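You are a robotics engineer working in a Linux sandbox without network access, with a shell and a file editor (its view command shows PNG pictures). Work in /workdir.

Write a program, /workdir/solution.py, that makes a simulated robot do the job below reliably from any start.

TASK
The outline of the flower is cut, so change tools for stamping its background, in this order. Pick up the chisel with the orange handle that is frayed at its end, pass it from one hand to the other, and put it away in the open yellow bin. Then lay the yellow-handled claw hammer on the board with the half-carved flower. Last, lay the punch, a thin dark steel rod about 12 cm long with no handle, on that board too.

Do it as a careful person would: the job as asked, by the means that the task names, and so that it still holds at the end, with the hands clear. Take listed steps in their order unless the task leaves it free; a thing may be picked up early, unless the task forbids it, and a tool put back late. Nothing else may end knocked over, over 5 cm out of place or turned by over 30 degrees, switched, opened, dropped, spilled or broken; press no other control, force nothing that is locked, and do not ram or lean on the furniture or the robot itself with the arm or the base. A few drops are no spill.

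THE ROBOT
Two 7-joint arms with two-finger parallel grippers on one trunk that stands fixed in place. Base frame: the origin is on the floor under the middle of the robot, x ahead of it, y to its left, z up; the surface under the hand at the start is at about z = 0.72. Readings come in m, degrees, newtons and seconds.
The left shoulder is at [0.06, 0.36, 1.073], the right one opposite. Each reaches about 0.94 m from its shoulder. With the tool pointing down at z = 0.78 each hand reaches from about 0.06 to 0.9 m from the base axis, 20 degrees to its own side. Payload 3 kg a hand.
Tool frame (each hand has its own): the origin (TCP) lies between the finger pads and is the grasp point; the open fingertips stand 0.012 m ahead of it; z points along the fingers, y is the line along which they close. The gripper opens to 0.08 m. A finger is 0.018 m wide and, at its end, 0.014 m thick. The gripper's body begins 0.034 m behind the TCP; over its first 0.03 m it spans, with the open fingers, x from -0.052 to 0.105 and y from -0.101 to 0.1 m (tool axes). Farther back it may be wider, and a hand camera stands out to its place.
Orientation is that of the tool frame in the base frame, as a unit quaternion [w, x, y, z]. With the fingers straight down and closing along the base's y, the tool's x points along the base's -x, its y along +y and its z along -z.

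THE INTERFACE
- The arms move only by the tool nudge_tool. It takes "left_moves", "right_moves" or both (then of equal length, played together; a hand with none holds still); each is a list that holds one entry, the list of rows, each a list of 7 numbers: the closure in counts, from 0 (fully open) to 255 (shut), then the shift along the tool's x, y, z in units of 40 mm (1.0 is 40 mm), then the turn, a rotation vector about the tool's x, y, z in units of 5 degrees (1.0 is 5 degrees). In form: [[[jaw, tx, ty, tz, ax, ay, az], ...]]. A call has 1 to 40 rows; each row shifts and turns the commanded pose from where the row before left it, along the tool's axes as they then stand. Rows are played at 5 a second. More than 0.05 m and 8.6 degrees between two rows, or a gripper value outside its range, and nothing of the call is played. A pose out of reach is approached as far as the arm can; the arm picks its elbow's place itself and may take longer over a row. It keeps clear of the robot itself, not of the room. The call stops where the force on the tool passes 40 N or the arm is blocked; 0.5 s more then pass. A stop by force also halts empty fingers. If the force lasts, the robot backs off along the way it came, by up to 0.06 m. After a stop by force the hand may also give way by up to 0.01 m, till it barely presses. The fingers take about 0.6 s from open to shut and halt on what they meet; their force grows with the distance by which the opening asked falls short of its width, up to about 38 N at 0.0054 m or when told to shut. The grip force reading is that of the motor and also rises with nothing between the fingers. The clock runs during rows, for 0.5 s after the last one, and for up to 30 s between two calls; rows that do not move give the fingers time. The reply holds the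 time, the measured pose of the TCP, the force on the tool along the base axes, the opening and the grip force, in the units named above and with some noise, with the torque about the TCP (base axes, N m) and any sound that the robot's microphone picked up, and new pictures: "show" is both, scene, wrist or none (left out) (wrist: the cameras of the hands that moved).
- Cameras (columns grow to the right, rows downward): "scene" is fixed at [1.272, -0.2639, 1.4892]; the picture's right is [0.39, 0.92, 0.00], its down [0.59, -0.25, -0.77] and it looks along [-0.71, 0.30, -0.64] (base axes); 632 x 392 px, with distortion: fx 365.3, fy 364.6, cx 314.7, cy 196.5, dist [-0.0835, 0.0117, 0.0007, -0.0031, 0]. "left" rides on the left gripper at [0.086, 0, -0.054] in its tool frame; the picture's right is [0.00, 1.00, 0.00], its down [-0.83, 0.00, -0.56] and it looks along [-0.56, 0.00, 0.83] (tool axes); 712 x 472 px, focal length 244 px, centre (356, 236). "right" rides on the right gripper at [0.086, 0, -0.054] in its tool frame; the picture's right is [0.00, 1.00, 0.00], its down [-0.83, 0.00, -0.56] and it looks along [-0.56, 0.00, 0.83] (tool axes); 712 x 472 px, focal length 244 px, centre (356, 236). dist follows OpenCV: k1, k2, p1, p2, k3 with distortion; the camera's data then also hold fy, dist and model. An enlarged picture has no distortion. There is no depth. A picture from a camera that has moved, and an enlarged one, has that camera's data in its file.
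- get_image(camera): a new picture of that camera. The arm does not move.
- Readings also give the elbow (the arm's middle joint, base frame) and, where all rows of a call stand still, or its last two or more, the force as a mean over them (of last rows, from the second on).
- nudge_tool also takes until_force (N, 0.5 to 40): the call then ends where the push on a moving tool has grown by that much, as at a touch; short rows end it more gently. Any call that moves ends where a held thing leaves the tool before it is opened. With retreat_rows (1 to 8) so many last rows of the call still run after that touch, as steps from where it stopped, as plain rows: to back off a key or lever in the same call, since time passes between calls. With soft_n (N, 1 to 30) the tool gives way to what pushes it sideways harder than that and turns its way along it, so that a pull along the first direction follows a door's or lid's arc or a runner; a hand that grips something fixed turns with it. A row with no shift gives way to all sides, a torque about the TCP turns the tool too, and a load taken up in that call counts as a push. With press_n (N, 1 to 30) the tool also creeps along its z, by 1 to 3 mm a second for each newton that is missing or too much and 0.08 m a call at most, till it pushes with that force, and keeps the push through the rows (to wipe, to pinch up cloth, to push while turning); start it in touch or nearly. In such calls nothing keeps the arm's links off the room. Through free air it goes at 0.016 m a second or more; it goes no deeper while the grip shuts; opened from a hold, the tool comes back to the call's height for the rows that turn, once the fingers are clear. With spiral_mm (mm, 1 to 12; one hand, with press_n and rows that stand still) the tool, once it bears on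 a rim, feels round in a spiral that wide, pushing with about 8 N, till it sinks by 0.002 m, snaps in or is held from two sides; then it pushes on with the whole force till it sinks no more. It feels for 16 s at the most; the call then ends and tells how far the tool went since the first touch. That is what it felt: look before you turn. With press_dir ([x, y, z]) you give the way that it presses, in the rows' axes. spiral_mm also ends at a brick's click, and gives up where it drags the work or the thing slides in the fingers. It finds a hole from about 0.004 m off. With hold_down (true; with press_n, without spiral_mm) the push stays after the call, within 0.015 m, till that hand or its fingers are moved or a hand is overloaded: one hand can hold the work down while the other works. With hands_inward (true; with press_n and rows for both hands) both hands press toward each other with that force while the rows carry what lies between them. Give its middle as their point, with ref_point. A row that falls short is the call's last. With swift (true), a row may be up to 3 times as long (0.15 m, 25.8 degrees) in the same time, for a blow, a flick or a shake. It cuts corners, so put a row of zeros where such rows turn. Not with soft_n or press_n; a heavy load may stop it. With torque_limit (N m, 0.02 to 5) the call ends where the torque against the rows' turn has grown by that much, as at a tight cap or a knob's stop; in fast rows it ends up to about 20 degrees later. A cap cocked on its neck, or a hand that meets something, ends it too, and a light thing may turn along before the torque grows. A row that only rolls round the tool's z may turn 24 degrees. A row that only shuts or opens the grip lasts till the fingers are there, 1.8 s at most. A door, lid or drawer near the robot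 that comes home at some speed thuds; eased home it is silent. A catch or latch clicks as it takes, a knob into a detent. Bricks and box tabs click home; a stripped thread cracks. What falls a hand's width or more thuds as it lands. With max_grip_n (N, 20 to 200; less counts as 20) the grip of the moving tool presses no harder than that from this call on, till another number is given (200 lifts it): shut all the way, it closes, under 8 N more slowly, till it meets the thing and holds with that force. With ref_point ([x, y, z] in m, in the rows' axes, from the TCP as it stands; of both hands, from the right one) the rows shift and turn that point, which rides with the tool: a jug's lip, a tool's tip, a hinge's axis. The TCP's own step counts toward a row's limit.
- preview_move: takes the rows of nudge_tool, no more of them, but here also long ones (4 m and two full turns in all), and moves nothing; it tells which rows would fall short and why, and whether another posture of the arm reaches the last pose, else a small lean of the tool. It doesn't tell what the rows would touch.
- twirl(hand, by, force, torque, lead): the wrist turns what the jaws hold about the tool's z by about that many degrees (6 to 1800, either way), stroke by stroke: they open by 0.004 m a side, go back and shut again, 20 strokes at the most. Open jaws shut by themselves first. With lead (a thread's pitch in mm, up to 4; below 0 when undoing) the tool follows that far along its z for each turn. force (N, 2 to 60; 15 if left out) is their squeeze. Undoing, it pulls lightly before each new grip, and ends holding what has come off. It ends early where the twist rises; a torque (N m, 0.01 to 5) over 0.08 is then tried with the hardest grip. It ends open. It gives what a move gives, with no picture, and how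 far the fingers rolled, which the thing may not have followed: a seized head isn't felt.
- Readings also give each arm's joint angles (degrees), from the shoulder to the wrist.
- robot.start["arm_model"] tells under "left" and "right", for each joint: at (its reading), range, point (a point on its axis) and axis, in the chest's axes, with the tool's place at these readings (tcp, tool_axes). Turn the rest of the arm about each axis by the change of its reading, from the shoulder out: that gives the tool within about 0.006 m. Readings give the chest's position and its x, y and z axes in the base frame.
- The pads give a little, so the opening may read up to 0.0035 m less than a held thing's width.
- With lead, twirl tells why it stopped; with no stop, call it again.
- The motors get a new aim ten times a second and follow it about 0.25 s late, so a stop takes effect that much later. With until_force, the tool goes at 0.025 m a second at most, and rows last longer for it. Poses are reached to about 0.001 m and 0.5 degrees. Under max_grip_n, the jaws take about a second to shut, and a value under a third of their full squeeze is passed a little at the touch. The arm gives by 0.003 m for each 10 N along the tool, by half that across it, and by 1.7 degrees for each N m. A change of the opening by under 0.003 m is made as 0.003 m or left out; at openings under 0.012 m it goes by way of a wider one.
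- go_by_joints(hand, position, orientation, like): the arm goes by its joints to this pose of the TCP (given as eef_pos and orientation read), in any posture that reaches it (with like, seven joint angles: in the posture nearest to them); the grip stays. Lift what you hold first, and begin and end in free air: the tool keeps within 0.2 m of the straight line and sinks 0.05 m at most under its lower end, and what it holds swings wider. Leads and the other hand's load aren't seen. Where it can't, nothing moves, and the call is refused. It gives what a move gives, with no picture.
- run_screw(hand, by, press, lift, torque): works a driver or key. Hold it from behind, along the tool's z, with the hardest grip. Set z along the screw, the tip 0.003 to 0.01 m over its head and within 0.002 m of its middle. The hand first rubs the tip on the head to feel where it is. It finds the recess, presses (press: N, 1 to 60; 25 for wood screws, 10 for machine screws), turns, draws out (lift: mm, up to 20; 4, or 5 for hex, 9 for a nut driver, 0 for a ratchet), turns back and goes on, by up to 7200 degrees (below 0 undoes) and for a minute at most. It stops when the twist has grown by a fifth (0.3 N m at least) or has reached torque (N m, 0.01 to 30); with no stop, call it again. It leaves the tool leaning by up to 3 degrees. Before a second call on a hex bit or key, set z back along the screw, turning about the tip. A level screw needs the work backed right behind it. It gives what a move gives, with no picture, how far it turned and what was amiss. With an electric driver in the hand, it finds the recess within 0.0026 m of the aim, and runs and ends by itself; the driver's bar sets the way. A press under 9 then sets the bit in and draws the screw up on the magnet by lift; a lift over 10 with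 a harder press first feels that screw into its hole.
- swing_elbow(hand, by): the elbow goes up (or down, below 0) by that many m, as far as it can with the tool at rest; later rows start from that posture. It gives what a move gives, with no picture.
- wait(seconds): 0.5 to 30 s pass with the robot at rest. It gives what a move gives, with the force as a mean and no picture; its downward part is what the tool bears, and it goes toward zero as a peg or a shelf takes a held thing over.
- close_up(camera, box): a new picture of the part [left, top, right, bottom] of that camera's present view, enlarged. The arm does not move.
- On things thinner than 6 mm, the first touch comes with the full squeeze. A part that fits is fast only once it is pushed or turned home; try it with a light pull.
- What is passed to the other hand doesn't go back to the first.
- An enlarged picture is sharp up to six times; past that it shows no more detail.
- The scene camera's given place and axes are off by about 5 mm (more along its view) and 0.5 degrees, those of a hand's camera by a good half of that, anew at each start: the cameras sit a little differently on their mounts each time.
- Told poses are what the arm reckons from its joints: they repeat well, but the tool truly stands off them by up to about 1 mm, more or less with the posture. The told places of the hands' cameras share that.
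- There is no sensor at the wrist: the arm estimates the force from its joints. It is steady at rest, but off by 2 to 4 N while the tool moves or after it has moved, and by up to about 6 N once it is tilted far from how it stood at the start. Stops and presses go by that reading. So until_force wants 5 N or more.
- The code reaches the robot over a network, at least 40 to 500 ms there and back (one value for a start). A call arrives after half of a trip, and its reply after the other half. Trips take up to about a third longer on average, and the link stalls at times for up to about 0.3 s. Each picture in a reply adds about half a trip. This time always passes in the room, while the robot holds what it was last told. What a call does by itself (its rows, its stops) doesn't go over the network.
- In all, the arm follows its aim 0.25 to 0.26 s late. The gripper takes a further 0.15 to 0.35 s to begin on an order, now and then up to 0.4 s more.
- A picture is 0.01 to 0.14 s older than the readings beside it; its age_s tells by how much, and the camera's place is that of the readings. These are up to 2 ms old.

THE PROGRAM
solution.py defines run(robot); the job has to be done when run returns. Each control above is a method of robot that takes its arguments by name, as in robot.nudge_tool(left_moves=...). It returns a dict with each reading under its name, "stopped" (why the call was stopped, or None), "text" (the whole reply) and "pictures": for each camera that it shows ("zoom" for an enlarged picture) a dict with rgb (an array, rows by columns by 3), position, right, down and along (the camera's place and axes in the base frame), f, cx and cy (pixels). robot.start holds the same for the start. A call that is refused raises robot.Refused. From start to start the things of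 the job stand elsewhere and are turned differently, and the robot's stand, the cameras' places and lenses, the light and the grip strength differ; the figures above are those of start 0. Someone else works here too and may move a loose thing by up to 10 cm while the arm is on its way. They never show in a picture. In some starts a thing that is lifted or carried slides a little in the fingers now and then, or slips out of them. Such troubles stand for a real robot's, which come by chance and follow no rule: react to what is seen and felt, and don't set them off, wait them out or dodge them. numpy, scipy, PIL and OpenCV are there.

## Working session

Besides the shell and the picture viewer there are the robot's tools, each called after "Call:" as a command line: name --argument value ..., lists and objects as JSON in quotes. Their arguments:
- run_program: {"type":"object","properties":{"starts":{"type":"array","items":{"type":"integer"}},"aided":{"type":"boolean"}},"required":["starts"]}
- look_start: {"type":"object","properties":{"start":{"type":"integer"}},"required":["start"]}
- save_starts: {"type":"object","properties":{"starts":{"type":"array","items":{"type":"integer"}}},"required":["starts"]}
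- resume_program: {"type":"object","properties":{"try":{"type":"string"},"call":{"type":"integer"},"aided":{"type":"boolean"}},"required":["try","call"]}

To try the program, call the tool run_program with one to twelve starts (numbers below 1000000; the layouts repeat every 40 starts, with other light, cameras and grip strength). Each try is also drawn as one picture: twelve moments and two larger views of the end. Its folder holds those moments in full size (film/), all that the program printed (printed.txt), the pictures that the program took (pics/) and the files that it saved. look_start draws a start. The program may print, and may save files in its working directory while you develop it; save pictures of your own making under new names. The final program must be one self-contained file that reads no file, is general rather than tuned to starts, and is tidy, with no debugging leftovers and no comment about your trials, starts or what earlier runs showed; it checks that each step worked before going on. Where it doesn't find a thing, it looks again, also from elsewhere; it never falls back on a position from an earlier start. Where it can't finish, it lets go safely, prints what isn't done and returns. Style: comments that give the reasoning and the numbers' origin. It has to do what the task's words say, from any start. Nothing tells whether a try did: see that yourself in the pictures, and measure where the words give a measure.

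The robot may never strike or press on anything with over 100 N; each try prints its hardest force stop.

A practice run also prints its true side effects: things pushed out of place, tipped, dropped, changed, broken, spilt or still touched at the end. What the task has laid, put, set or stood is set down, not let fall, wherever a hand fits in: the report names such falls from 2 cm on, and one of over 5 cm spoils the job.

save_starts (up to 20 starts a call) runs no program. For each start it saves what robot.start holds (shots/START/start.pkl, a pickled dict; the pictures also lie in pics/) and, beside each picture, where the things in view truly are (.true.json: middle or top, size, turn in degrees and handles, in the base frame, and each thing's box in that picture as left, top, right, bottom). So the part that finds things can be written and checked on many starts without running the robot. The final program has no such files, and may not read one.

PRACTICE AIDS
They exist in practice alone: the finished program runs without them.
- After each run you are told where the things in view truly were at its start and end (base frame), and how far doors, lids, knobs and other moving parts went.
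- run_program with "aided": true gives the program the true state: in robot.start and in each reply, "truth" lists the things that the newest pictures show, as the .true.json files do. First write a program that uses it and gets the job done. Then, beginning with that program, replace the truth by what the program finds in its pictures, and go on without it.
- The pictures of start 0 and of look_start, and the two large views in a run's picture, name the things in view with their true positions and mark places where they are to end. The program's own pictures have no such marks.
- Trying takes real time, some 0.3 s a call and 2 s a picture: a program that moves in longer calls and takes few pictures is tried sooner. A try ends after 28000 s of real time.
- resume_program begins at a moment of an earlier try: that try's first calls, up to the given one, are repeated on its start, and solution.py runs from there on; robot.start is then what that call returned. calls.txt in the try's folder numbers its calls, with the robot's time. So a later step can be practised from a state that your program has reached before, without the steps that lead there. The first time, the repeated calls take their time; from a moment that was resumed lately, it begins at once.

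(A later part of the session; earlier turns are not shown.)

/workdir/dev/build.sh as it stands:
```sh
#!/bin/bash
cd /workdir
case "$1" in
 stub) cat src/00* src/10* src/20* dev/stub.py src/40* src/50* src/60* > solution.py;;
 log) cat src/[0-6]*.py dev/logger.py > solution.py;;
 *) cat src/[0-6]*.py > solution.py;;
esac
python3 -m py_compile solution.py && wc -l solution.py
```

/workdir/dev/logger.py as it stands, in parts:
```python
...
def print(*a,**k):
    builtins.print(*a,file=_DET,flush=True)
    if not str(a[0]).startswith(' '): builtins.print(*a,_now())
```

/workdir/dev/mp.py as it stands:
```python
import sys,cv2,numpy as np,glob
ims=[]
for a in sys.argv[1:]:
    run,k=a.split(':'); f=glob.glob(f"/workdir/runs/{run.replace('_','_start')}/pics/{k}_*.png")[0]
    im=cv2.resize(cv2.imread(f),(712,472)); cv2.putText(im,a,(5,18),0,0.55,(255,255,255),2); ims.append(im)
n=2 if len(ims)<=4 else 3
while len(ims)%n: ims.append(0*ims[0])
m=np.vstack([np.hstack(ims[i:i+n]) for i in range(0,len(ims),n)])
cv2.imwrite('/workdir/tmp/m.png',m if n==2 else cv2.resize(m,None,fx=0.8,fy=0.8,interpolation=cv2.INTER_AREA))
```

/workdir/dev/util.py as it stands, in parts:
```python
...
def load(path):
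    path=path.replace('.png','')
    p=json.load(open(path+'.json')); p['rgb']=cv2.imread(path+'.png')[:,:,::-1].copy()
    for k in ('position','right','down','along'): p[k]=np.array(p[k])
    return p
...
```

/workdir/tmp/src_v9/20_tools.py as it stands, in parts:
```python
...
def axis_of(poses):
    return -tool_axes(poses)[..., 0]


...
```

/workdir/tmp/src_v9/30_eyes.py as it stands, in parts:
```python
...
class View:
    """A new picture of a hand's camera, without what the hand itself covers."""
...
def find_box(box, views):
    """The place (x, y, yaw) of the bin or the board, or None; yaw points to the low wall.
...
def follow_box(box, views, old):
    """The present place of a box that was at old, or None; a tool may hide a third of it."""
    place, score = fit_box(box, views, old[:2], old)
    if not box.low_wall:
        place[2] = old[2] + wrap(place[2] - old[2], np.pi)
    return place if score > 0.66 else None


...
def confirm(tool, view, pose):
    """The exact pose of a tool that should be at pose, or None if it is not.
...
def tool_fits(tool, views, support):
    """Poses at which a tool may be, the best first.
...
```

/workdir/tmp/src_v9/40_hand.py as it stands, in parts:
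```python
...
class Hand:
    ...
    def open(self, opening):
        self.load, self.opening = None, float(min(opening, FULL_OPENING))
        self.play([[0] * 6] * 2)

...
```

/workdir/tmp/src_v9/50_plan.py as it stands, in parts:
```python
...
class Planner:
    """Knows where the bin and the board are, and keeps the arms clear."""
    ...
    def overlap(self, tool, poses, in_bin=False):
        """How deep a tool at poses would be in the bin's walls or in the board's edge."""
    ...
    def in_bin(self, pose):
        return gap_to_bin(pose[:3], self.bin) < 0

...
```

View /workdir/runs/039_start435/film.png

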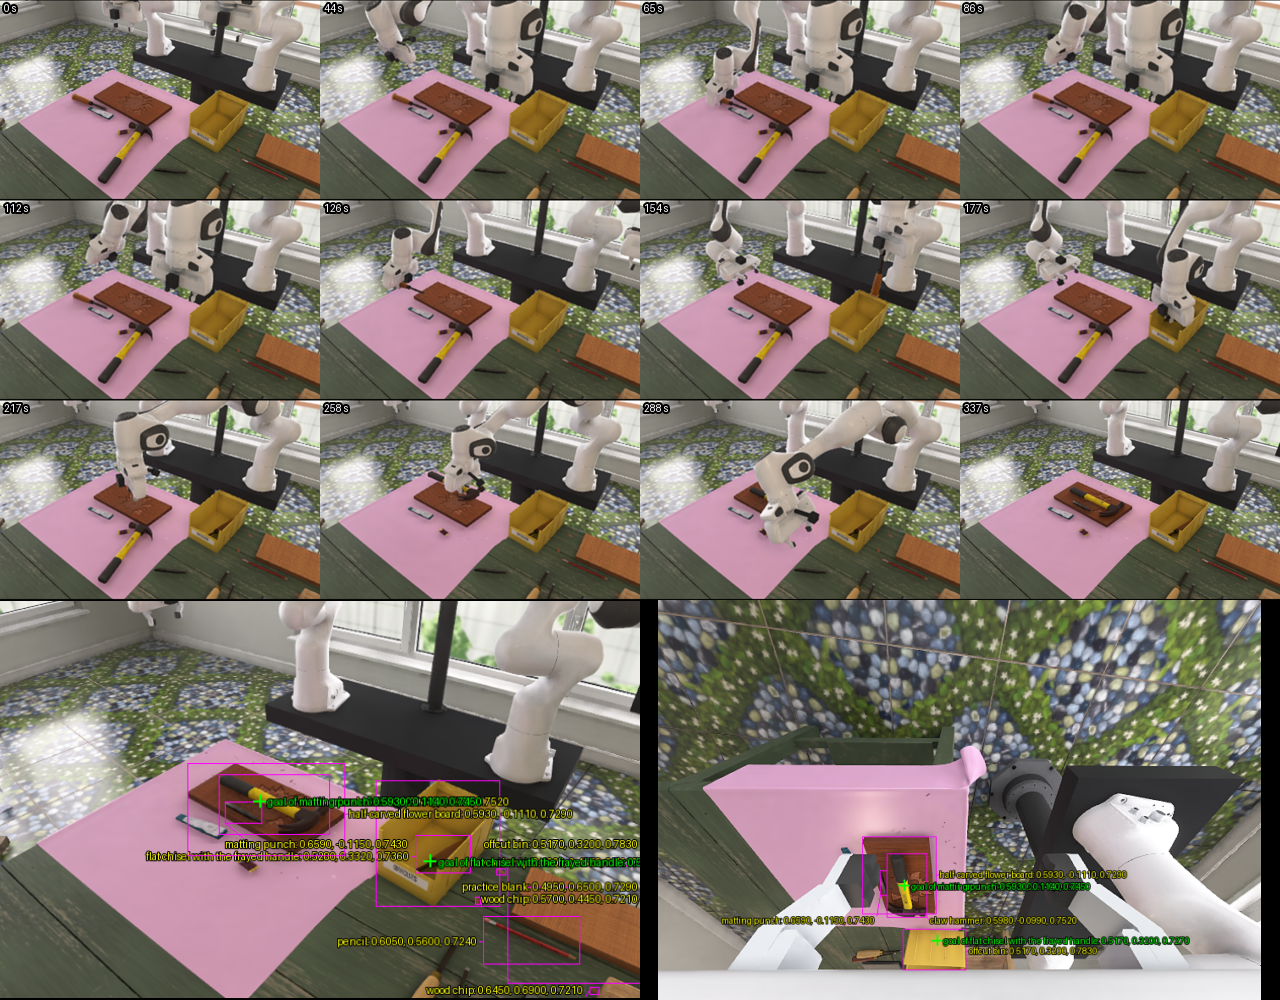

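```bash
cd /workdir; ls runs/039_start435/pics | grep png | tr '\n' ' '; echo; for k in 002 004 054 056 060 062 068; do python3 -c "
import json,glob,numpy as np
p=json.load(open(glob.glob('runs/039_start437/pics/${k}_*.json')[0])); print('$k',{k:(np.round(v,3).tolist() if isinstance(v,list) else v) for k,v in p.items() if k in('position','right','along')})"; done; sed -n 1,200p src/30_eyes.py
```

```text
000_left.png 000_right.png 000_scene.png 004_left.png 006_left.png 009_right.png 011_right.png 014_right.png 016_right.png 020_right.png 022_right.png 032_right.png 034_right.png 039_right.png 041_right.png 051_right.png 053_right.png 057_right.png 059_right.png 065_right.png 072_right.png 080_left.png 093_left.png 096_left.png 100_left.png 102_left.png 106_left.png 108_left.png 117_left.png 119_left.png 123_left.png 125_left.png 132_left.png 141_right.png 146_left.png 148_left.png 151_left.png 153_left.png 160_left.png 168_right.png 
002 {'position': [0.551, 0.27, 1.12], 'right': [-0.0, 1.0, 0.003], 'along': [0.07, 0.003, -0.998]}
004 {'position': [0.651, 0.25, 1.068], 'right': [-0.0, 1.0, 0.001], 'along': [0.565, 0.001, -0.825]}
054 {'position': [0.536, 0.124, 1.042], 'right': [0.499, -0.867, -0.004], 'along': [-0.064, -0.032, -0.998]}
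056 {'position': [0.576, 0.055, 1.042], 'right': [0.5, -0.866, 0.001], 'along': [-0.065, -0.039, -0.997]}
060 {'position': [0.493, 0.123, 0.924], 'right': [0.364, -0.931, -0.008], 'along': [-0.019, 0.001, -1.0]}
062 {'position': [0.497, 0.122, 0.874], 'right': [0.367, -0.93, 0.001], 'along': [-0.019, -0.008, -1.0]}
068 {'position': [0.499, 0.121, 1.05], 'right': [0.366, -0.93, -0.008], 'along': [-0.027, -0.002, -1.0]}
# ---------------------------------------------------------------------------
# Seeing
# ---------------------------------------------------------------------------

# Shades as log(red / green), log(green / blue) and log(green), measured on the
# things, each with its spread. The ratios hardly change with light and shade.
ORANGE = ((0.51, 0.67, 4.35), (0.10, 0.20, 0.5))
ORANGE_IN_BIN = ((0.55, 1.16, 4.1), (0.10, 0.30, 0.5))
FIBRE = ((0.33, 0.44, 4.65), (0.12, 0.17, 0.5))
STEEL = ((0.12, 0.12, 3.95), (0.13, 0.10, 0.5))
STEEL_IN_BIN = ((0.28, 0.61, 3.55), (0.13, 0.30, 0.35))
COLOURS = {
    "orange": [ORANGE, ORANGE_IN_BIN],
    "fibre": [FIBRE],
    "butt": [ORANGE, FIBRE],
    "steel": [STEEL],
    "blade": [STEEL, STEEL_IN_BIN],
    "yellow": [((0.17, 1.46, 5.05), (0.12, 0.45, 0.5))],
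    "bin": [((0.25, 1.03, 4.7), (0.13, 0.30, 0.7))],
    "board": [((0.55, 0.43, 4.15), (0.11, 0.13, 0.6))],
}

# All that the arms can reach of the bench: ranges of x and y.
BENCH = np.array([[0.28, 1.02], [-0.62, 0.68]])

# x and z of the pads' rear corner on the camera's side, as the cameras see it on average.
PAD_CORNER = np.array([0.0106, -0.0053])


class View:
    """A new picture of a hand's camera, without what the hand itself covers."""

    def __init__(self, hand):
        picture = hand.picture()
        self.hand, self.origin = hand, np.array(picture["position"], float)
        f = picture["f"]
        self.matrix = (np.array([[f, 0, picture["cx"]], [0, f, picture["cy"]], [0, 0, 1]])
                       @ np.array([picture[axis] for axis in ("right", "down", "along")]))
        smooth = cv2.GaussianBlur(picture["rgb"].astype(np.float32), (0, 0), 0.8)
        # A hand's first picture is taken from high up, where the bench does not tint the pads.
        if hand.mount is None:
            hand.mount = self.offset_by_pads(hand, smooth)
        self.origin += hand.axes @ hand.mount
        if hand.cast is None:
            hand.cast = self.colour_of_pads(hand, smooth)
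        # Adding 8 keeps the grain of dark pixels out of the ratios.
        red, green, blue = np.log(smooth / hand.cast + 8).transpose(2, 0, 1)
        self.colour = np.dstack([red - green, green - blue, green])
        self.colour[self.covered_by(hand)] = np.nan
        self.likenesses = {}

    def offset_by_pads(self, hand, image):
        """How far the camera sits off its told place, along the tool's axes.

        That is some 0.003 m each way, so 0.015 m are searched. Each dark pad meets
        its white finger along two edges, 0.008 m from its face, whatever lies behind.
        """
        x, z = np.vstack([np.linspace(PAD_CORNER + [0, 0.012], PAD_CORNER + [0, 0.002], 8),
                          np.linspace(PAD_CORNER - [0.002, 0], PAD_CORNER - [0.015, 0], 8)]).T
        side, outward = grid([-1, 1], [-0.002, -0.0007, 0.0007, 0.002]).T[..., None]
        points = hand_points(hand.pose, x, side * (hand.width / 2 + 0.008 + outward), z)
        light = np.log(image[..., 1] + 8)

        def score(offsets):
            seen = self.sample(light, points - (offsets @ hand.axes.T)[:, None, None])
            return (seen * np.sign(outward)).sum((1, 2))
        offsets = grid(*[np.linspace(-0.015, 0.015, 21)] * 3)
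        return climb(score, offsets[score(offsets).argmax()], [0.001] * 3, 6).where

    def colour_of_pads(self, hand, image):
        """The camera's colour cast: the pads are a neutral grey."""
        side, y, z = grid([-1, 1], np.linspace(0.002, 0.006, 5), np.linspace(-0.003, 0.005, 7)).T
        pads = self.sample(image, hand_points(hand.pose, 0.009, side * (hand.width / 2 + y), z)) + 1
        return np.median(pads / pads[:, 1:2], 0)

    def covered_by(self, hand):
        """The picture's rim, and the fingers and body with 0.003 m to spare."""
        covered = np.ones(self.colour.shape[:2], np.uint8)
        covered[1:-1, 1:-1] = 0
        half = hand.width / 2
        finger = np.vstack([grid([-0.012, 0.011], [half, half + 0.017], [TIP + 0.002]),
                            grid([-0.013, 0.013], [half, half + 0.03], [-PALM])])
        body = grid([-0.02, 0.025], [-0.1, 0.1], [-PALM, -0.05])
        for part in (finger, finger * [1, -1, 1], body):
            pixels = self.pixels(hand.pose[:3] + part @ hand.axes.T)
            cv2.fillConvexPoly(covered, cv2.convexHull(pixels.astype(np.int32)), 1)
        return covered > 0

    def pixels(self, points):
        seen = (points - self.origin) @ self.matrix.T
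        return seen[..., :2] / np.maximum(seen[..., 2:], 1e-4)

    def sample(self, image, points):
        """Values of an image where points show in it; NaN if they do not show."""
        pixels = self.pixels(points)
        height, width = image.shape[:2]
        return image[np.clip(pixels[..., 1], 0, height - 1).astype(np.int32),
                     np.clip(pixels[..., 0], 0, width - 1).astype(np.int32)]

    def likeness(self, name):
        """How like a colour each pixel is, from 0 to 1."""
        if name not in self.likenesses:
            apart = [(((self.colour - middle) / spread) ** 2).sum(2)
                     for middle, spread in np.array(COLOURS[name], np.float32)]
            self.likenesses[name] = np.exp(-0.5 * np.min(apart, 0))
        return self.likenesses[name]

    def share(self, name):
        """How far each pixel counts as of a colour: fully within 1.4 spreads, not past 2."""
        return np.clip(4 * self.likeness(name) - 0.6, 0, 1)

    def rays(self, stride):
        """Directions of the pixels on a grid that look downward, and those pixels."""
        height, width = self.colour.shape[:2]
        pixels = grid(np.arange(0, width, stride), np.arange(0, height, stride))
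        rays = np.column_stack([pixels + 0.5, np.ones(len(pixels))]) @ np.linalg.inv(self.matrix).T
        free = np.isfinite(self.colour[pixels[:, 1], pixels[:, 0], 0]) & (rays[:, 2] < -0.25)
        return rays[free], pixels[free]


def unlike(colours, others):
    """How much colours differ, from 0 to 1; light and shade count for little."""
    return np.minimum(np.linalg.norm((colours - others) / [0.25, 0.3, 1.2], axis=-1), 1)


def in_chunks(score, candidates, size):
    return np.concatenate([score(candidates[i:i + size]) for i in range(0, len(candidates), size)])


def climb(score, best, steps, rounds):
    """Follow a score uphill on ever finer grids; returns the top and its score."""
    around = grid(*[[0, -step, step] if step else [0] for step in steps])
    for _ in range(rounds):
        scores = score(best + around)
        best = best + around[scores.argmax()]
        if scores.argmax() == 0:
            around = around / 2
    return Fit(best, scores.max())


def distinct(places, scores, count, apart):
    """Indices of the best places that are not near a better one of about their heading."""
    chosen = []
    while len(chosen) < count and np.isfinite(scores).any():
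        chosen.append(np.nanargmax(scores))
        change = places - places[chosen[-1]]
        near = (np.linalg.norm(change[:, :2], axis=1) < apart) & (np.cos(change[:, 2]) > 0.9)
        scores = np.where(near, np.nan, scores)
    return chosen


Fit = namedtuple("Fit", "where score")


def best_first(fits):
    return sorted(fits, key=lambda fit: -fit.score)


# -- the bin and the board: boxes whose outline has to cover just their colour --

Box = namedtuple("Box", "name length width top low_wall hidden_by")
BIN = Box("bin", BIN_LENGTH, BIN_WIDTH, BIN_RIM, BIN_FRONT, ("orange", "steel"))
BOARD = Box("board", BOARD_LENGTH, BOARD_WIDTH, BOARD_TOP, None, ("yellow", "steel"))


def box_pixels(box, views, centre, stride):
    """The rays that come down within 0.3 m of a point.

    Returns their origins and directions, how far each is of the box's colour, and
    how far of another one. The colours of tools that may hide the box are neither.
    """
    parts = []
    for view in views:
        rays, pixels = view.rays(stride)
        spots = view.origin + rays * (((box.top + TABLE) / 2 - view.origin[2]) / rays[:, 2:])
        near = np.linalg.norm(spots[:, :2] - centre, axis=1) < 0.3
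        own, *tools = (view.share(colour)[pixels[near, 1], pixels[near, 0]]
                       for colour in (box.name, *box.hidden_by))
        parts.append((np.tile(view.origin, (near.sum(), 1)), rays[near], own,
                      (1 - own) * (1 - np.max(tools, 0))))
    return [np.concatenate(part) for part in zip(*parts)]


def box_match(box, pixels, places):
    """Overlap over union of the box's outline at places and the pixels of its colour."""
    origins, rays, own, other = pixels
    at_top, at_foot = ((z - origins[:, 2]) / rays[:, 2] for z in (box.top, TABLE))
    spans = []
    for axis, size in ((heading(places[:, 2]), box.length), (across(places[:, 2]), box.width)):
        start = axis @ origins[:, :2].T - (axis * places[:, :2]).sum(1, keepdims=True)
        speed = axis @ rays[:, :2].T + 1e-9
        spans.append(((-size / 2 - start) / speed, (size / 2 - start) / speed))
    enters = np.maximum(np.minimum(*spans[0]), np.minimum(*spans[1]))
    leaves = np.minimum(np.maximum(*spans[0]), np.maximum(*spans[1]))
    hit = np.maximum(enters, at_top) < np.minimum(leaves, at_foot)
    if box.low_wall:
        # A ray that goes in at the top and out over the low wall meets nothing.
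        at_wall = (box.low_wall - origins[:, 2]) / rays[:, 2]
        hit &= ~((enters < at_top) & (leaves == spans[0][1]) & (leaves < at_wall))
    return hit @ own / (own.sum() + hit @ other + 1)
```

```bash
cd /workdir; python3 dev/mp.py 039_435:102 039_435:106 039_435:108 039_435:117 039_435:119 039_435:132; sed -n 78,112p runs/039_start435/calls.txt | tr '\n' ';'; sed -n 200,466p src/30_eyes.py
```

```text
78 202.6 s nudge_tool;79 205.4 s nudge_tool;80 205.4 s get_image;81 207.1 s nudge_tool;82 207.1 s get_image;83 216.7 s nudge_tool;84 218.7 s nudge_tool;85 218.7 s get_image;86 220.0 s nudge_tool;87 220.1 s get_image;88 222.4 s nudge_tool;89 224.0 s nudge_tool;90 226.1 s nudge_tool;91 227.5 s nudge_tool;92 229.0 s wait;93 230.8 s nudge_tool;94 232.3 s nudge_tool;95 232.4 s get_image;96 233.9 s nudge_tool;97 233.9 s get_image;98 242.7 s nudge_tool;99 244.3 s nudge_tool;100 244.3 s get_image;101 245.7 s nudge_tool;102 245.7 s get_image;103 248.0 s nudge_tool;104 249.6 s nudge_tool;105 251.1 s nudge_tool;106 252.7 s nudge_tool;107 258.0 s nudge_tool;108 258.0 s get_image;109 262.5 s nudge_tool;110 265.8 s nudge_tool;111 266.9 s nudge_tool;112 268.3 s nudge_tool;    return hit @ own / (own.sum() + hit @ other + 1)


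def fit_box(box, views, centre, old=None):
    """The best place for a box within about 0.12 m of a point.

    Where its ends are out of view, a slight pull keeps it at its old place.
    """
    def score(pixels):
        return lambda places: box_match(box, pixels, places) - (
            0 if old is None else np.linalg.norm(places[:, :2] - old[:2], axis=1))
    shifts = np.linspace(-0.12, 0.12, 9)
    places = grid(centre[0] + shifts, centre[1] + shifts,
                  np.arange(0, 360 if box.low_wall else 180, 15) * DEG)
    coarse, fine = (score(box_pixels(box, views, centre, stride)) for stride in (12, 4))
    starts = list(places[distinct(places, in_chunks(coarse, places, 200), 2, 0.1)])
    if old is not None:
        starts.append(old)
    if box.low_wall:
        # Only the notch over the low wall tells the bin's front from its back.
        starts += [start + [0, 0, np.pi] for start in starts]
    return best_first(climb(fine, start, [0.015, 0.015, 0.1], 12) for start in starts)[0]


def outline_shown(box, views, place):
    """The share of a line 0.02 m outside a box's top that the views show."""
    around = heading(np.arange(24) * 15 * DEG)
    around /= np.abs(around).max(1, keepdims=True)
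    line = to_world(around * [box.length / 2 + 0.02, box.width / 2 + 0.02], place)
    points = np.column_stack([line, np.full(len(line), box.top)])
    return np.isfinite([view.sample(view.colour[..., 0], points) for view in views]).any(0).mean()


def find_box(box, views):
    """The place (x, y, yaw) of the bin or the board, or None; yaw points to the low wall.

    The uncarved blank is of like wood, but fills only 0.7 of the board's outline at
    most. A part of it could pass for a part of the board, so that has to show all round.
    """
    spots = grid(*(np.arange(low, high, 0.02) for low, high in BENCH), [(box.top + TABLE) / 2])
    seen = np.fmax.reduce([view.sample(view.share(box.name), spots) for view in views])
    around = (np.linalg.norm(spots[:, None] - spots[seen > 0.5], axis=-1) < 0.1).sum(1)
    fits = [fit_box(box, views, patch[:2]) for patch in spots[distinct(spots, around, 3, 0.2)]]
    return next((place for place, score in best_first(fits) if score > 0.75
                 and (box is BIN or outline_shown(box, views, place) > 0.75)), None)


def follow_box(box, views, old):
    """The present place of a box that was at old, or None; a tool may hide a third of it."""
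    place, score = fit_box(box, views, old[:2], old)
    if not box.low_wall:
        place[2] = old[2] + wrap(place[2] - old[2], np.pi)
    return place if score > 0.66 else None


# -- tools: each rod has to stand out from what lies on both sides and past its ends --

def rod_contrasts(view, rod, poses):
    """By how much a rod at poses is more of its colour than its surroundings.

    One value for every 0.012 m of its length, and two for either end. Taking the
    worse side keeps edges and shadows from passing as rods, and the root makes a
    faint outline all round count for more than a strong piece.
    """
    ends = points_on(poses, np.array([rod.start, rod.end])).astype(np.float32)
    axis = unit(ends[:, 1] - ends[:, 0])
    sight = unit(ends - view.origin.astype(np.float32))
    side = unit(np.cross(axis, sight[:, 0]))
    image = view.likeness(rod.colour)
    along = np.linspace(0, 1, rod.count, dtype=np.float32)[:, None]
    middles = ends[:, :1] + along * (ends[:, 1:] - ends[:, :1])
    radii = rod.radii[0] + along * (rod.radii[1] - rod.radii[0])
    offsets = radii * [-0.7, 0, 0.7, -1, -1, 1, 1] + [0, 0, 0, -0.0015, -0.004, 0.0015, 0.004]
    values = view.sample(image, middles[:, :, None] + offsets[..., None] * side[:, None, None])
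    beside = np.fmax(values[..., 3:5].mean(-1), values[..., 5:].mean(-1))
    contrasts = [values[..., :3].mean(-1) - beside]
    for end, outward in ((0, -1), (1, 1)):
        offsets = outward * (rod.radii[end] + np.array([-0.002, -0.005, 0.002, 0.005]))
        onward = np.cross(sight[:, end], side)
        values = view.sample(image, ends[:, end, None] + offsets[:, None] * onward[:, None])
        contrasts.append(values[:, :2] - values[:, 2:])
    contrasts = np.hstack(contrasts)
    return np.sign(contrasts) * np.sqrt(np.abs(contrasts))


def tool_contrasts(tool, view, poses):
    return np.hstack([rod_contrasts(view, rod, poses) for rod in tool.rods if rod.colour])


def tool_match(tool, views, poses):
    """Mean contrast of a tool at poses: 0.5 to 0.9 where it lies, near 0 on bare ground.

    What is out of view counts as 0.2, neither for nor against.
    """
    return np.mean([np.nan_to_num(tool_contrasts(tool, view, poses), nan=0.2).mean(1)
                    for view in views], 0)


def has_handle(view, pose):
    """Whether something goes on from an end of the punch, as a blade's handle would."""
    spots = points_on(pose, grid([-0.09, -0.08, -0.07, 0.07, 0.08, 0.09], [0, -0.026, 0.026]))
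    middle, *sides = np.moveaxis(view.sample(view.colour, spots).reshape(2, 3, 3, 3), 2, 0)
    stands_out = np.fmin(*(unlike(middle, side) for side in sides))
    return np.nan_to_num(stands_out).mean(1).max() > 0.7


def on_an_edge(views, pose):
    """Whether the ground differs between the punch's sides: then it may be just that edge."""
    sides = points_on(pose, grid(np.linspace(-0.05, 0.05, 11), [-0.015, 0.015]))
    colours = np.vstack([view.sample(view.colour, sides) for view in views])
    return np.nan_to_num(unlike(colours[::2], colours[1::2])).mean() > 0.53


def firmness(tool, view, pose):
    """The contrast of the weakest third of a tool's first rod; NaN if a part is hidden.

    A blade or a gap between planks is as dark and thin as the punch, so that
    one also has to end in the right places, and have no handle.
    """
    contrasts = rod_contrasts(view, tool.rods[0], pose[None])[0]
    parts = np.array_split(contrasts[:-4], 3)
    if tool is PUNCH:
        if has_handle(view, pose):
            return 0.0
        parts += [contrasts[-4:-2], contrasts[-2:]]
    return np.min([part.mean() for part in parts])


def looks_right(tool, views, fit, wary=True):
    """Whether a fit is the tool itself; things like it stay under 0.4 in one of the two."""
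    if wary and tool is PUNCH and on_an_edge(views, fit.where):
        return False
    firmest = np.fmax.reduce([firmness(tool, view, fit.where) for view in views])
    return bool(fit.score > 0.45 and firmest > 0.38)


def refine(tool, views, pose, support=None):
    """The best fit near a pose; with a support, the tool may lean, its low end on that.

    Only a rod's ends tell how far it is along its axis, and only from near by,
    so that direction is tried out all along.
    """
    def grounded(poses):
        return tool.grounded(poses, support) if support else poses

    def score(poses):
        return tool_match(tool, views, grounded(poses))
    steps = np.array([0.004, 0.004, 0, 0.04, 0.06 * bool(support)])
    pose = climb(score, pose, steps, 12).where
    slid = shifted(pose, np.arange(-0.1, 0.1, 0.002)[:, None] * axis_of(pose)[:2])
    pose, best = climb(score, slid[score(slid).argmax()], steps / 2, 10)
    if pose[4] < -np.pi / 2:
        # Past the upright, it leans the other way.
        pose[3:] = pose[3] + np.pi, -np.pi - pose[4]
    return Fit(grounded(pose), best)


def fit_tool(tool, views, pose, support):
    """The best fit near a pose: lying flat, unless two views clearly show it leaning.

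    A flat tool may fit up to 0.06 better if it is let lean.
    """
    def flat_near(pose):
        return refine(tool, views, tool.lying(place_of(pose), support(pose[:2])))
    flat = flat_near(pose)
    if len(views) == 1 or flat.score > 0.55:
        return flat
    leaning = refine(tool, views, pose, support)
    flat = best_first([flat, flat_near(leaning.where)])[0]
    return leaning if flat.score < min(0.55, leaning.score - 0.08) else flat


def confirm(tool, view, pose):
    """The exact pose of a tool that should be at pose, or None if it is not.

    From close by much of it is out of view; a third of it has to show.
    """
    seen = refine(tool, [view], pose).where
    contrasts = tool_contrasts(tool, view, seen[None])
    shown = np.isfinite(contrasts)
    near = np.linalg.norm(seen[:2] - pose[:2]) < 0.02 and abs(wrap(seen[3] - pose[3])) < 8 * DEG
    return seen if near and shown.mean() > 1 / 3 and contrasts[shown].mean() > 0.42 else None


def guesses(tool, views, support, lean):
    """Poses of a tool with its first end on the ground and its axis raised by lean.

    Every heading is tried through the spots that stand out most in the colour
    of its first rod.
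    """
    key = tool.rods[0]
    middle = (key.start[0] + key.end[0]) / 2
    height = tool.height + (middle - tool.spheres[:, 0].min()) * np.sin(lean)
    spots = grid(*(np.arange(max(low, at - 0.45), min(high, at + 0.45), min(key.radii[1], 0.006))
                   for at, (low, high) in zip(views[0].origin, BENCH)))
    points = np.column_stack([spots, support(spots) + height])
    ring = 2 * key.radii[0] * np.column_stack([heading(np.arange(8) * 45 * DEG), np.zeros(8)])
    stands_out = sum(np.nan_to_num(
        view.sample(view.likeness(key.colour), points)
        - view.sample(view.likeness(key.colour), points[:, None] + ring).mean(1)) for view in views)
    points = points[np.argsort(-stands_out)[:250 if lean else 1000]]
    angles = grid(np.arange(0, 360, 6) * DEG, [tool.dip - lean])
    poses = np.hstack([np.repeat(points, len(angles), 0), np.tile(angles, (len(points), 1))])
    poses[:, :3] -= middle * axis_of(poses)
    return poses


def tool_fits(tool, views, support):
    """Poses at which a tool may be, the best first.

    The chisel is carried upright, so after a slip it may well lean on something.
    """
    leans = [0, 20, 40, 58, 75] if tool is CHISEL and len(views) > 1 else [0]
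    poses = np.vstack([guesses(tool, views, support, lean * DEG) for lean in leans])
    scores = in_chunks(lambda some: tool_match(tool, views, some), poses, 4000)
    return best_first(fit_tool(tool, views, pose, support)
                      for pose in poses[distinct(poses[:, [0, 1, 3]], scores, 10, 0.06)])


def clutter_around(view, tool, pose):
    """A function that tells, from 0 to 1, whether other things lie at low points near a tool.

    The bare ground's colour is the median over 0.18 m, which also follows a cloth.
    What differs from it is averaged over a fingertip, so that grain and chips fade.
    """
    step, count = 0.003, 200
    corner = pose[:2] - step * count / 2
    spots = corner + step * grid(np.arange(count), np.arange(count))
    colours = view.sample(view.colour, np.column_stack([spots, np.full(len(spots), pose[2])]))
    colours = np.where(np.isnan(colours), np.nanmedian(colours, 0), colours)
    colours = colours.reshape(count, count, 3)
    # OpenCV takes medians that wide only of bytes.
    ground = cv2.medianBlur(np.clip(35 * (colours + 1), 0, 255).astype(np.uint8), 61) / 35 - 1
    differs = unlike(colours, ground) ** 2
    for (x, y, _), radius in zip(points_on(pose, tool.spheres), tool.spheres[:, 2]):
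        differs.flat[np.hypot(*(spots - [x, y]).T) < radius + 0.006] = 0
    clutter = np.clip(2 * cv2.blur(differs, (7, 7)) - 0.5, 0, 1)

    def at(points):
        cells = np.clip(np.round((points[..., :2] - corner) / step), 0, count - 1).astype(int)
        return clutter[cells[..., 0], cells[..., 1]] * (points[..., 2] < CARRY)
    return at


# -- the chisel in a hand, seen by that hand's camera --

BUTT = Rod((-0.089, 0), (-0.07, 0), (0.0165, 0.0155), "butt")


def station_by_butt(hand):
    """The hold on the handle, with the station that the frayed end's outline shows."""
    stations = hand.hold.station + np.linspace(-0.03, 0.03, 61)
    poses = held_pose(hand.pose, hand.hold._replace(station=stations))
    contrasts = np.nan_to_num(rod_contrasts(View(hand), BUTT, poses))
    scores = np.minimum(contrasts[:, :-4].mean(1), contrasts[:, -4:-2].mean(1))
    seen = hand.hold._replace(station=stations[scores.argmax()])
    return seen if scores.max() > 0.3 else hand.hold


def dip_by_handle(hand, view):
    """The hold on the blade, with the dip to which the handle has swung down."""
    dips = np.linspace(-89, 21, 56) * DEG
    scores = tool_match(CHISEL, [view], held_pose(hand.pose, hand.hold._replace(dip=dips)))
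    seen = hand.hold._replace(dip=dips[scores.argmax()])
    return seen if scores.max() > 0.3 else hand.hold
```

View /workdir/tmp/m.png

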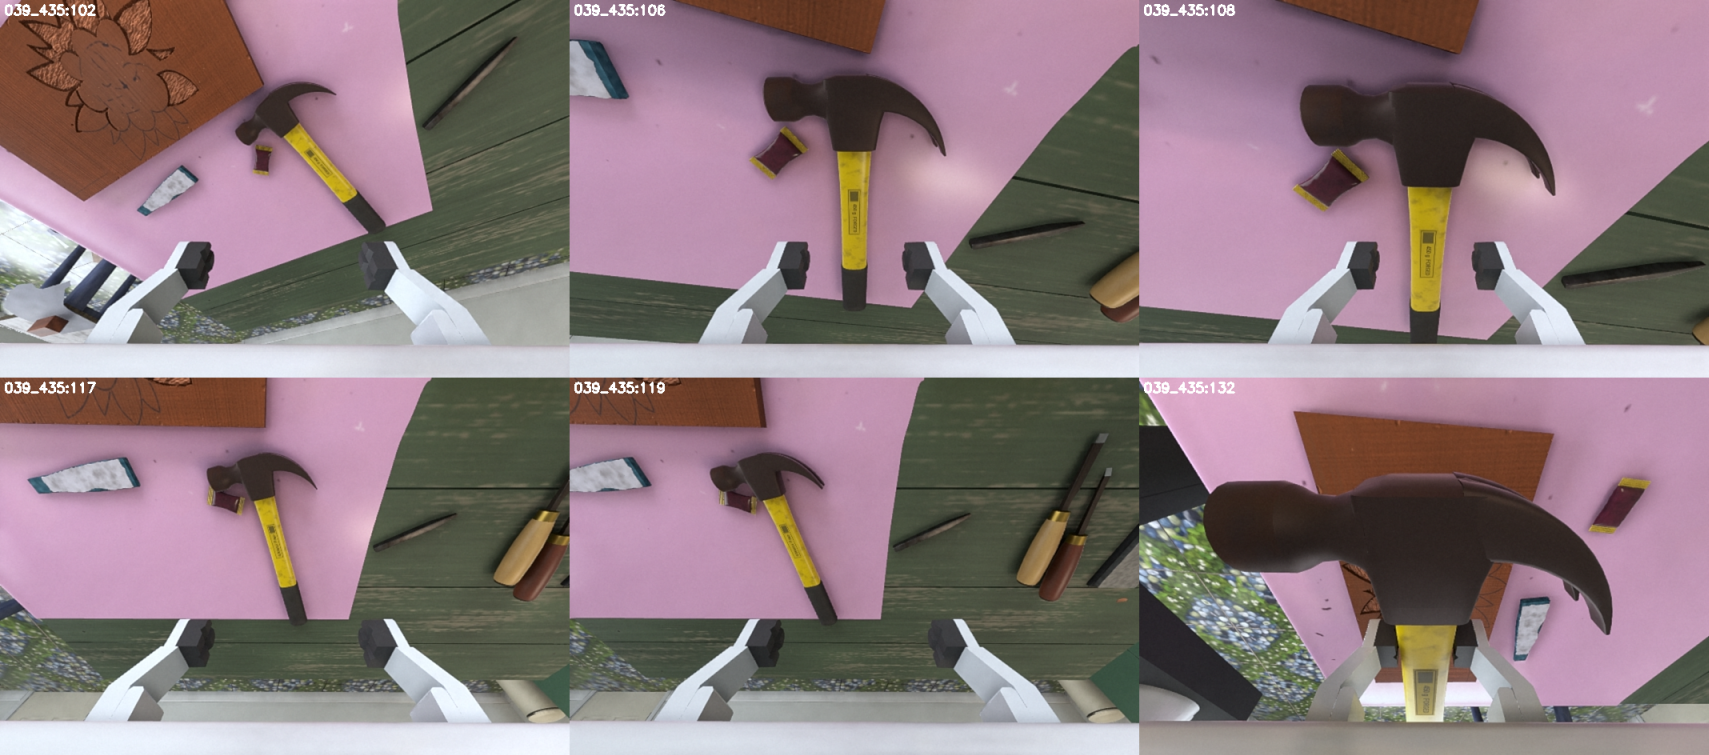

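```bash
cd /workdir; cat > tmp/exp437.py <<'EOF'


def run(robot):
    readings = dict(robot.start)
    import copy
    def show(tag, r):
        T = {t['name']: t for t in r.get('truth') or []}
        print(tag, np.round(r['left_eef_pos'], 3), np.round(r['left_force'], 1), r['left_grip_width'], r.get('stopped'))
        for n in ('offcut bin', 'flat chisel with the frayed handle'):
            if n in T: print('    ', n, T[n]['centre'], T[n]['yaw'], T[n].get('tilt'))
    r = robot.get_image(camera='scene'); r = {**readings, **r}; show('start', r)
    robot.get_image(camera='left')
    axes = Rotation.from_quat(np.roll(readings['left_orientation'], -1)).as_matrix()
    for k in range(8):
        d = axes.T @ [0, 0, 0.015] / 0.04
        r = robot.nudge_tool(left_moves=[[[255, *map(float, d), 0, 0, 0]]], show='both')
        show('up %d' % k, r)
EOF
cat src/[0-6]*.py tmp/exp437.py > solution.py
```

```text
(no output)
```

Call:
resume_program --try "runs/039_start437" --call 51 --aided true

```text
start 437: the program ran to its end; ended at 144 s after 10 calls; force stops 0; side effects: offcut bin was pushed out of place; chisel is still touched; picture: runs/040_start437/film.png
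truly, at the start (base frame, m): flat chisel with the frayed handle middle [0.726, -0.325, 0.734], turned 100.0 degrees; offcut bin middle [0.512, 0.252, 0.783], turned 13.0 degrees; claw hammer middle [0.847, 0.041, 0.734], turned 102.0 degrees; half-carved flower board middle [0.593, -0.161, 0.729], turned 90.0 degrees; matting punch middle [0.757, 0.324, 0.725], turned 164.0 degrees; pink table cover middle [0.642, -0.225, 0.699], its own corners [[1.018, -0.503, 0.595], [1.018, 0.17, 0.72], [0.397, 0.158, 0.595], [0.363, -0.535, 0.56]], 76% lying open
truly, at the end (base frame, m): flat chisel with the frayed handle middle [0.53, 0.135, 0.854], turned -158.0 degrees; offcut bin middle [0.479, 0.325, 0.783], turned 35.0 degrees; claw hammer middle [0.847, 0.041, 0.734], turned 102.0 degrees; half-carved flower board middle [0.593, -0.161, 0.729], turned 90.0 degrees; matting punch middle [0.757, 0.324, 0.725], turned 164.0 degrees; wrapped sweet middle [0.771, -0.048, 0.726], turned 140.0 degrees; pink table cover middle [0.642, -0.225, 0.699], its own corners [[1.018, -0.503, 0.595], [1.018, 0.17, 0.72], [0.397, 0.158, 0.595], [0.363, -0.535, 0.56]], 76% lying open; pencil middle [0.605, 0.51, 0.724], turned 93.0 degrees; folded sanding pad middle [0.738, -0.219, 0.724]
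start [0.458 0.106 0.74 ] [ 1.3 -1.6  0.9] 0.0031 None
     offcut bin [0.479, 0.325, 0.783] 35.0 0
     flat chisel with the frayed handle [0.53, 0.135, 0.734] -158.0 90
up 0 [0.458 0.106 0.755] [ 2.1 -1.1 -1.3] 0.0031 None
     offcut bin [0.479, 0.325, 0.783] 35.0 0
     flat chisel with the frayed handle [0.53, 0.135, 0.749] -158.0 90
up 1 [0.458 0.106 0.77 ] [ 0.7 -0.6 -2.2] 0.0031 None
     offcut bin [0.479, 0.325, 0.783] 35.0 0
     flat chisel with the frayed handle [0.53, 0.135, 0.764] -158.0 90
up 2 [0.458 0.106 0.785] [ 1.3 -0.3 -2.6] 0.0031 None
     offcut bin [0.479, 0.325, 0.783] 35.0 0
     flat chisel with the frayed handle [0.53, 0.135, 0.779] -158.0 90
up 3 [0.458 0.106 0.799] [ 0.1 -0.9 -2.6] 0.0031 None
     offcut bin [0.479, 0.325, 0.783] 35.0 0
     flat chisel with the frayed handle [0.53, 0.135, 0.793] -158.0 90
up 4 [0.458 0.107 0.815] [ 1.6 -1.3 -2. ] 0.0031 None
     offcut bin [0.479, 0.325, 0.783] 35.0 0
     flat chisel with the frayed handle [0.53, 0.135, 0.809] -158.0 90
up 5 [0.458 0.107 0.83 ] [ 2.4 -0.9 -1.8] 0.0031 None
     offcut bin [0.479, 0.325, 0.783] 35.0 0
     flat chisel with the frayed handle [0.53, 0.136, 0.824] -158.0 90
up 6 [0.458 0.107 0.845] [ 0.4 -1.3 -3. ] 0.0031 None
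     offcut bin [0.479, 0.325, 0.783] 35.0 0
     flat chisel with the frayed handle [0.53, 0.136, 0.84] -158.0 90
up 7 [0.458 0.107 0.86 ] [ 2.1  0.2 -3.5] 0.0031 None
     offcut bin [0.479, 0.325, 0.783] 35.0 0
     flat chisel with the frayed handle [0.531, 0.136, 0.854] -158.0 90
```

```bash
cd /workdir; cat > tmp/exp437.py <<'EOF'


def run(robot):
    readings = dict(robot.start)
    def show(tag, r):
        T = {t['name']: t for t in r.get('truth') or []}
        print(tag, np.round(r['left_eef_pos'], 3), np.round(r['left_force'], 1), r['left_grip_width'], r.get('stopped'),
              [(T[n]['centre'], T[n]['yaw'], T[n].get('tilt')) for n in ('offcut bin', 'flat chisel with the frayed handle') if n in T])
    r = robot.get_image(camera='scene'); r = {**readings, **r}; show('start', r)
    print(readings['left_orientation'])
    jaw = 255 * (1 - readings['left_grip_width'] / 0.08)
    axes = Rotation.from_quat(np.roll(readings['left_orientation'], -1)).as_matrix()
    for k in range(5):
        d = axes.T @ [0, 0, -0.0082] / 0.04
        r = robot.nudge_tool(left_moves=[[[jaw, *map(float, d), 0, 0, 0]]], show='both')
        show('down %d' % k, r)
    r = robot.nudge_tool(left_moves=[[[255, 0, 0, 0, 0, 0, 0]]*3], show='both')
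    show('shut', r)
EOF
cat src/[0-6]*.py tmp/exp437.py > solution.py
```

```text
(no output)
```

Call:
resume_program --try "runs/039_start437" --call 48 --aided true

```text
start 437: the program ran to its end; ended at 137 s after 7 calls; force stops 0; side effects: offcut bin was pushed out of place; chisel is still touched; picture: runs/041_start437/film.png
truly, at the start (base frame, m): flat chisel with the frayed handle middle [0.726, -0.325, 0.734], turned 100.0 degrees; offcut bin middle [0.512, 0.252, 0.783], turned 13.0 degrees; claw hammer middle [0.847, 0.041, 0.734], turned 102.0 degrees; half-carved flower board middle [0.593, -0.161, 0.729], turned 90.0 degrees; matting punch middle [0.757, 0.324, 0.725], turned 164.0 degrees; pink table cover middle [0.642, -0.225, 0.699], its own corners [[1.018, -0.503, 0.595], [1.018, 0.17, 0.72], [0.397, 0.158, 0.595], [0.363, -0.535, 0.56]], 76% lying open
truly, at the end (base frame, m): flat chisel with the frayed handle middle [0.53, 0.135, 0.734], turned -158.0 degrees; offcut bin middle [0.475, 0.326, 0.783], turned 33.0 degrees; claw hammer middle [0.847, 0.041, 0.734], turned 102.0 degrees; half-carved flower board middle [0.593, -0.161, 0.729], turned 90.0 degrees; matting punch middle [0.757, 0.324, 0.725], turned 164.0 degrees; wrapped sweet middle [0.771, -0.048, 0.726], turned 140.0 degrees; pink table cover middle [0.642, -0.225, 0.699], its own corners [[1.018, -0.503, 0.595], [1.018, 0.17, 0.72], [0.397, 0.158, 0.595], [0.363, -0.535, 0.56]], 76% lying open; pencil middle [0.605, 0.51, 0.724], turned 93.0 degrees; folded sanding pad middle [0.738, -0.219, 0.724]
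start [0.457 0.106 0.781] [ 1.6 -0.2 -0.2] 0.0382 None [([0.512, 0.252, 0.783], 13.0, 0), ([0.534, 0.122, 0.734], -169.0, 105)]
[-0.052, 0.942, 0.178, 0.28]
down 0 [0.457 0.106 0.773] [ 0.1 -1.3  0.3] 0.0382 None [([0.512, 0.252, 0.783], 13.0, 0), ([0.534, 0.122, 0.734], -169.0, 105)]
down 1 [0.457 0.106 0.764] [ 1.2 -0.9  1. ] 0.0382 None [([0.512, 0.252, 0.783], 13.0, 0), ([0.534, 0.122, 0.734], -169.0, 105)]
down 2 [0.457 0.106 0.756] [ 1.7 -0.2  0.7] 0.0382 None [([0.512, 0.252, 0.783], 13.0, 0), ([0.534, 0.122, 0.734], -169.0, 105)]
down 3 [0.457 0.106 0.748] [ 2.1 -1.1  0. ] 0.0382 None [([0.512, 0.252, 0.783], 13.0, 0), ([0.534, 0.122, 0.734], -169.0, 105)]
down 4 [0.456 0.106 0.739] [ 1.7 -1.   1.4] 0.0382 None [([0.512, 0.252, 0.783], 13.0, 0), ([0.534, 0.122, 0.734], -169.0, 105)]
shut [0.456 0.106 0.74 ] [ 1.5 -1.4  1.5] 0.0031 None [([0.475, 0.326, 0.783], 33.0, 0), ([0.53, 0.135, 0.734], -158.0, 90)]
```

```bash
cd /workdir; dev/build.sh; cat > dev/frompics.py <<'EOF'
import sys,json,glob,pickle,cv2,numpy as np
sys.path.insert(0,'/workdir/tmp')
import types
S=types.ModuleType('S'); exec(''.join(open(f).read() for f in sorted(glob.glob('/workdir/src/[0-6]*.py'))),S.__dict__)
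np.set_printoptions(precision=3,suppress=True,linewidth=200)
CAM=np.array([[0,1,0],[-0.829,0,-0.559],[-0.559,0,0.829]])
class Fake:
    def __init__(s,run,name): s.run,s.name,s.mount,s.cast=run,name,None,None
    def at(s,k,width=0.08):
        f=f'/workdir/runs/{s.run}/pics/{k}_{s.name}'
        p=json.load(open(f+'.json')); p['rgb']=cv2.imread(f+'.png')[:,:,::-1].copy(); s.p=p
        A=np.array([p['right'],p['down'],p['along']]).T@CAM
        s.axes=A; s.width=width
        s.pose=np.array([*(np.array(p['position'])-A@S.CAMERA),np.arctan2(-A[0,1],A[1,1]),np.arctan2(A[2,0],-A[2,2])])
        return S.View(s)
    def picture(s): return s.p
EOF
cat > tmp/a.py <<'EOF'
import sys; sys.path.insert(0,'/workdir/dev')
from frompics import *
L,R=Fake('039_start437','left'),Fake('039_start437','right')
views=[L.at('002'),L.at('004'),R.at('007'),R.at('009')]
b=S.find_box(S.BIN,views); bo=S.find_box(S.BOARD,views); print(b[:2],b[2]/S.DEG,bo)
P=S.Planner([]); P.bin,P.board=b,bo
for ks in (('048','051'),('054','056')):
    vs=[L.at(k) for k in ks]
    f=S.tool_fits(S.CHISEL,vs,P.support)[0]; print(ks,f.where[:3],f.where[3:]/S.DEG,f.score,'in bin',P.in_bin(f.where))
    print(' refit',S.follow_box(S.BIN,vs,b))
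pose=f.where
for bb in (b,np.array([0.512,0.252,-77*S.DEG])):
  P.bin=bb
  for sk in (-10,0,10):
    p=pose.copy(); pivot=p[:3]+0.078*S.axis_of(p); p[3]+=sk*S.DEG; p[:3]=pivot-0.078*S.axis_of(p)
    print(sk,P.overlap(S.CHISEL,p[None]))
v=L.at('060',0.038); s=S.confirm(S.CHISEL,v,pose); print(s, L.pose[:3],L.pose[3:]/S.DEG)
EOF
python3 tmp/a.py
```

```text
1931 solution.py
[0.506 0.277] 102.67235895728103 [ 0.593 -0.164  1.565]
('048', '051') [0.533 0.124 0.734] [192.779   3.2  ] 0.51990175 in bin False
 refit [0.506 0.277 1.805]
('054', '056') [0.535 0.124 0.734] [191.297   3.2  ] 0.5502144 in bin False
 refit [0.51 0.26 4.94]
-10 [-0.]
0 [-0.]
10 [0.002]
-10 [-0.]
0 [0.]
10 [0.026]
[0.539 0.124 0.734 3.344 0.056] [0.453 0.108 0.832] [-158.623   32.978]
```

```bash
cd /workdir; cat dev/data.py | head -50; ls runs/*/log.pkl | wc -l; ls runs/*/detail.txt | wc -l; echo; grep -h "find_box bin" runs/0[23]*/detail.txt | sed 's/.*err//; s/t=.*//' | tr -d '[]' | awk '{u=$1<0?-$1:$1; a=$3<0?-$3:$3; n++; if(a>90){f++; if(u>fm)fm=u} else {if(u>m)m=u; s+=u}} END{print n" fits,",f" flipped (max off "fm" mm); others mean",s/(n-f),"max",m}'; for n in sweet sanding pencil gouge narrow offcut blank half-carved mallet; do echo "$n: $(grep -l "MOVED.*$n" runs/0[23]*/detail.txt | wc -l)"; done; ls runs/0[23]*/detail.txt | wc -l; grep "MOVED.*sweet" runs/0[23]*/detail.txt | cut -c1-150
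```

```text
import pickle,glob,cv2,numpy as np
NAMES={'chisel':'flat chisel with the frayed handle','hammer':'claw hammer','punch':'matting punch','bin':'offcut bin','board':'half-carved flower board'}
def entries(pat='*'):
    for f in sorted(glob.glob(f'/workdir/runs/{pat}/log.pkl')):
        d=pickle.load(open(f,'rb'))
        if not isinstance(d,dict) or 'log' not in d: continue
        for k,e in enumerate(d['log']):
            e['id']=f.split('/')[-2].replace('start','')+f':{k}'; e['start']=d['start']; e['k']=k
        for e in d['log']:
            e['all']=d['log']
            yield e
def pic(e):
    p=dict(e['pic']); p['rgb']=cv2.imdecode(p['rgb'],1)
    for k in ('position','right','down','along'): p[k]=np.array(p[k])
    return p
147
126

197 fits, 4 flipped (max off 25.5 mm); others mean 2.91503 max 11.1
sweet: 3
sanding: 0
pencil: 0
gouge: 1
narrow: 1
offcut: 7
blank: 0
half-carved: 4
mallet: 0
114
runs/027_start210/detail.txt:   MOVED wrapped sweet [0.821, -0.048, 0.726] 140.0 -> [0.812, -0.046, 0.726] 140.0 0
runs/027_start219/detail.txt:   MOVED wrapped sweet [0.771, -0.048, 0.726] 140.0 -> [0.777, -0.049, 0.726] 126.0 0
runs/034_start268/detail.txt:   MOVED wrapped sweet [0.771, -0.048, 0.726] 140.0 -> [0.777, -0.049, 0.726] 128.0 0
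```

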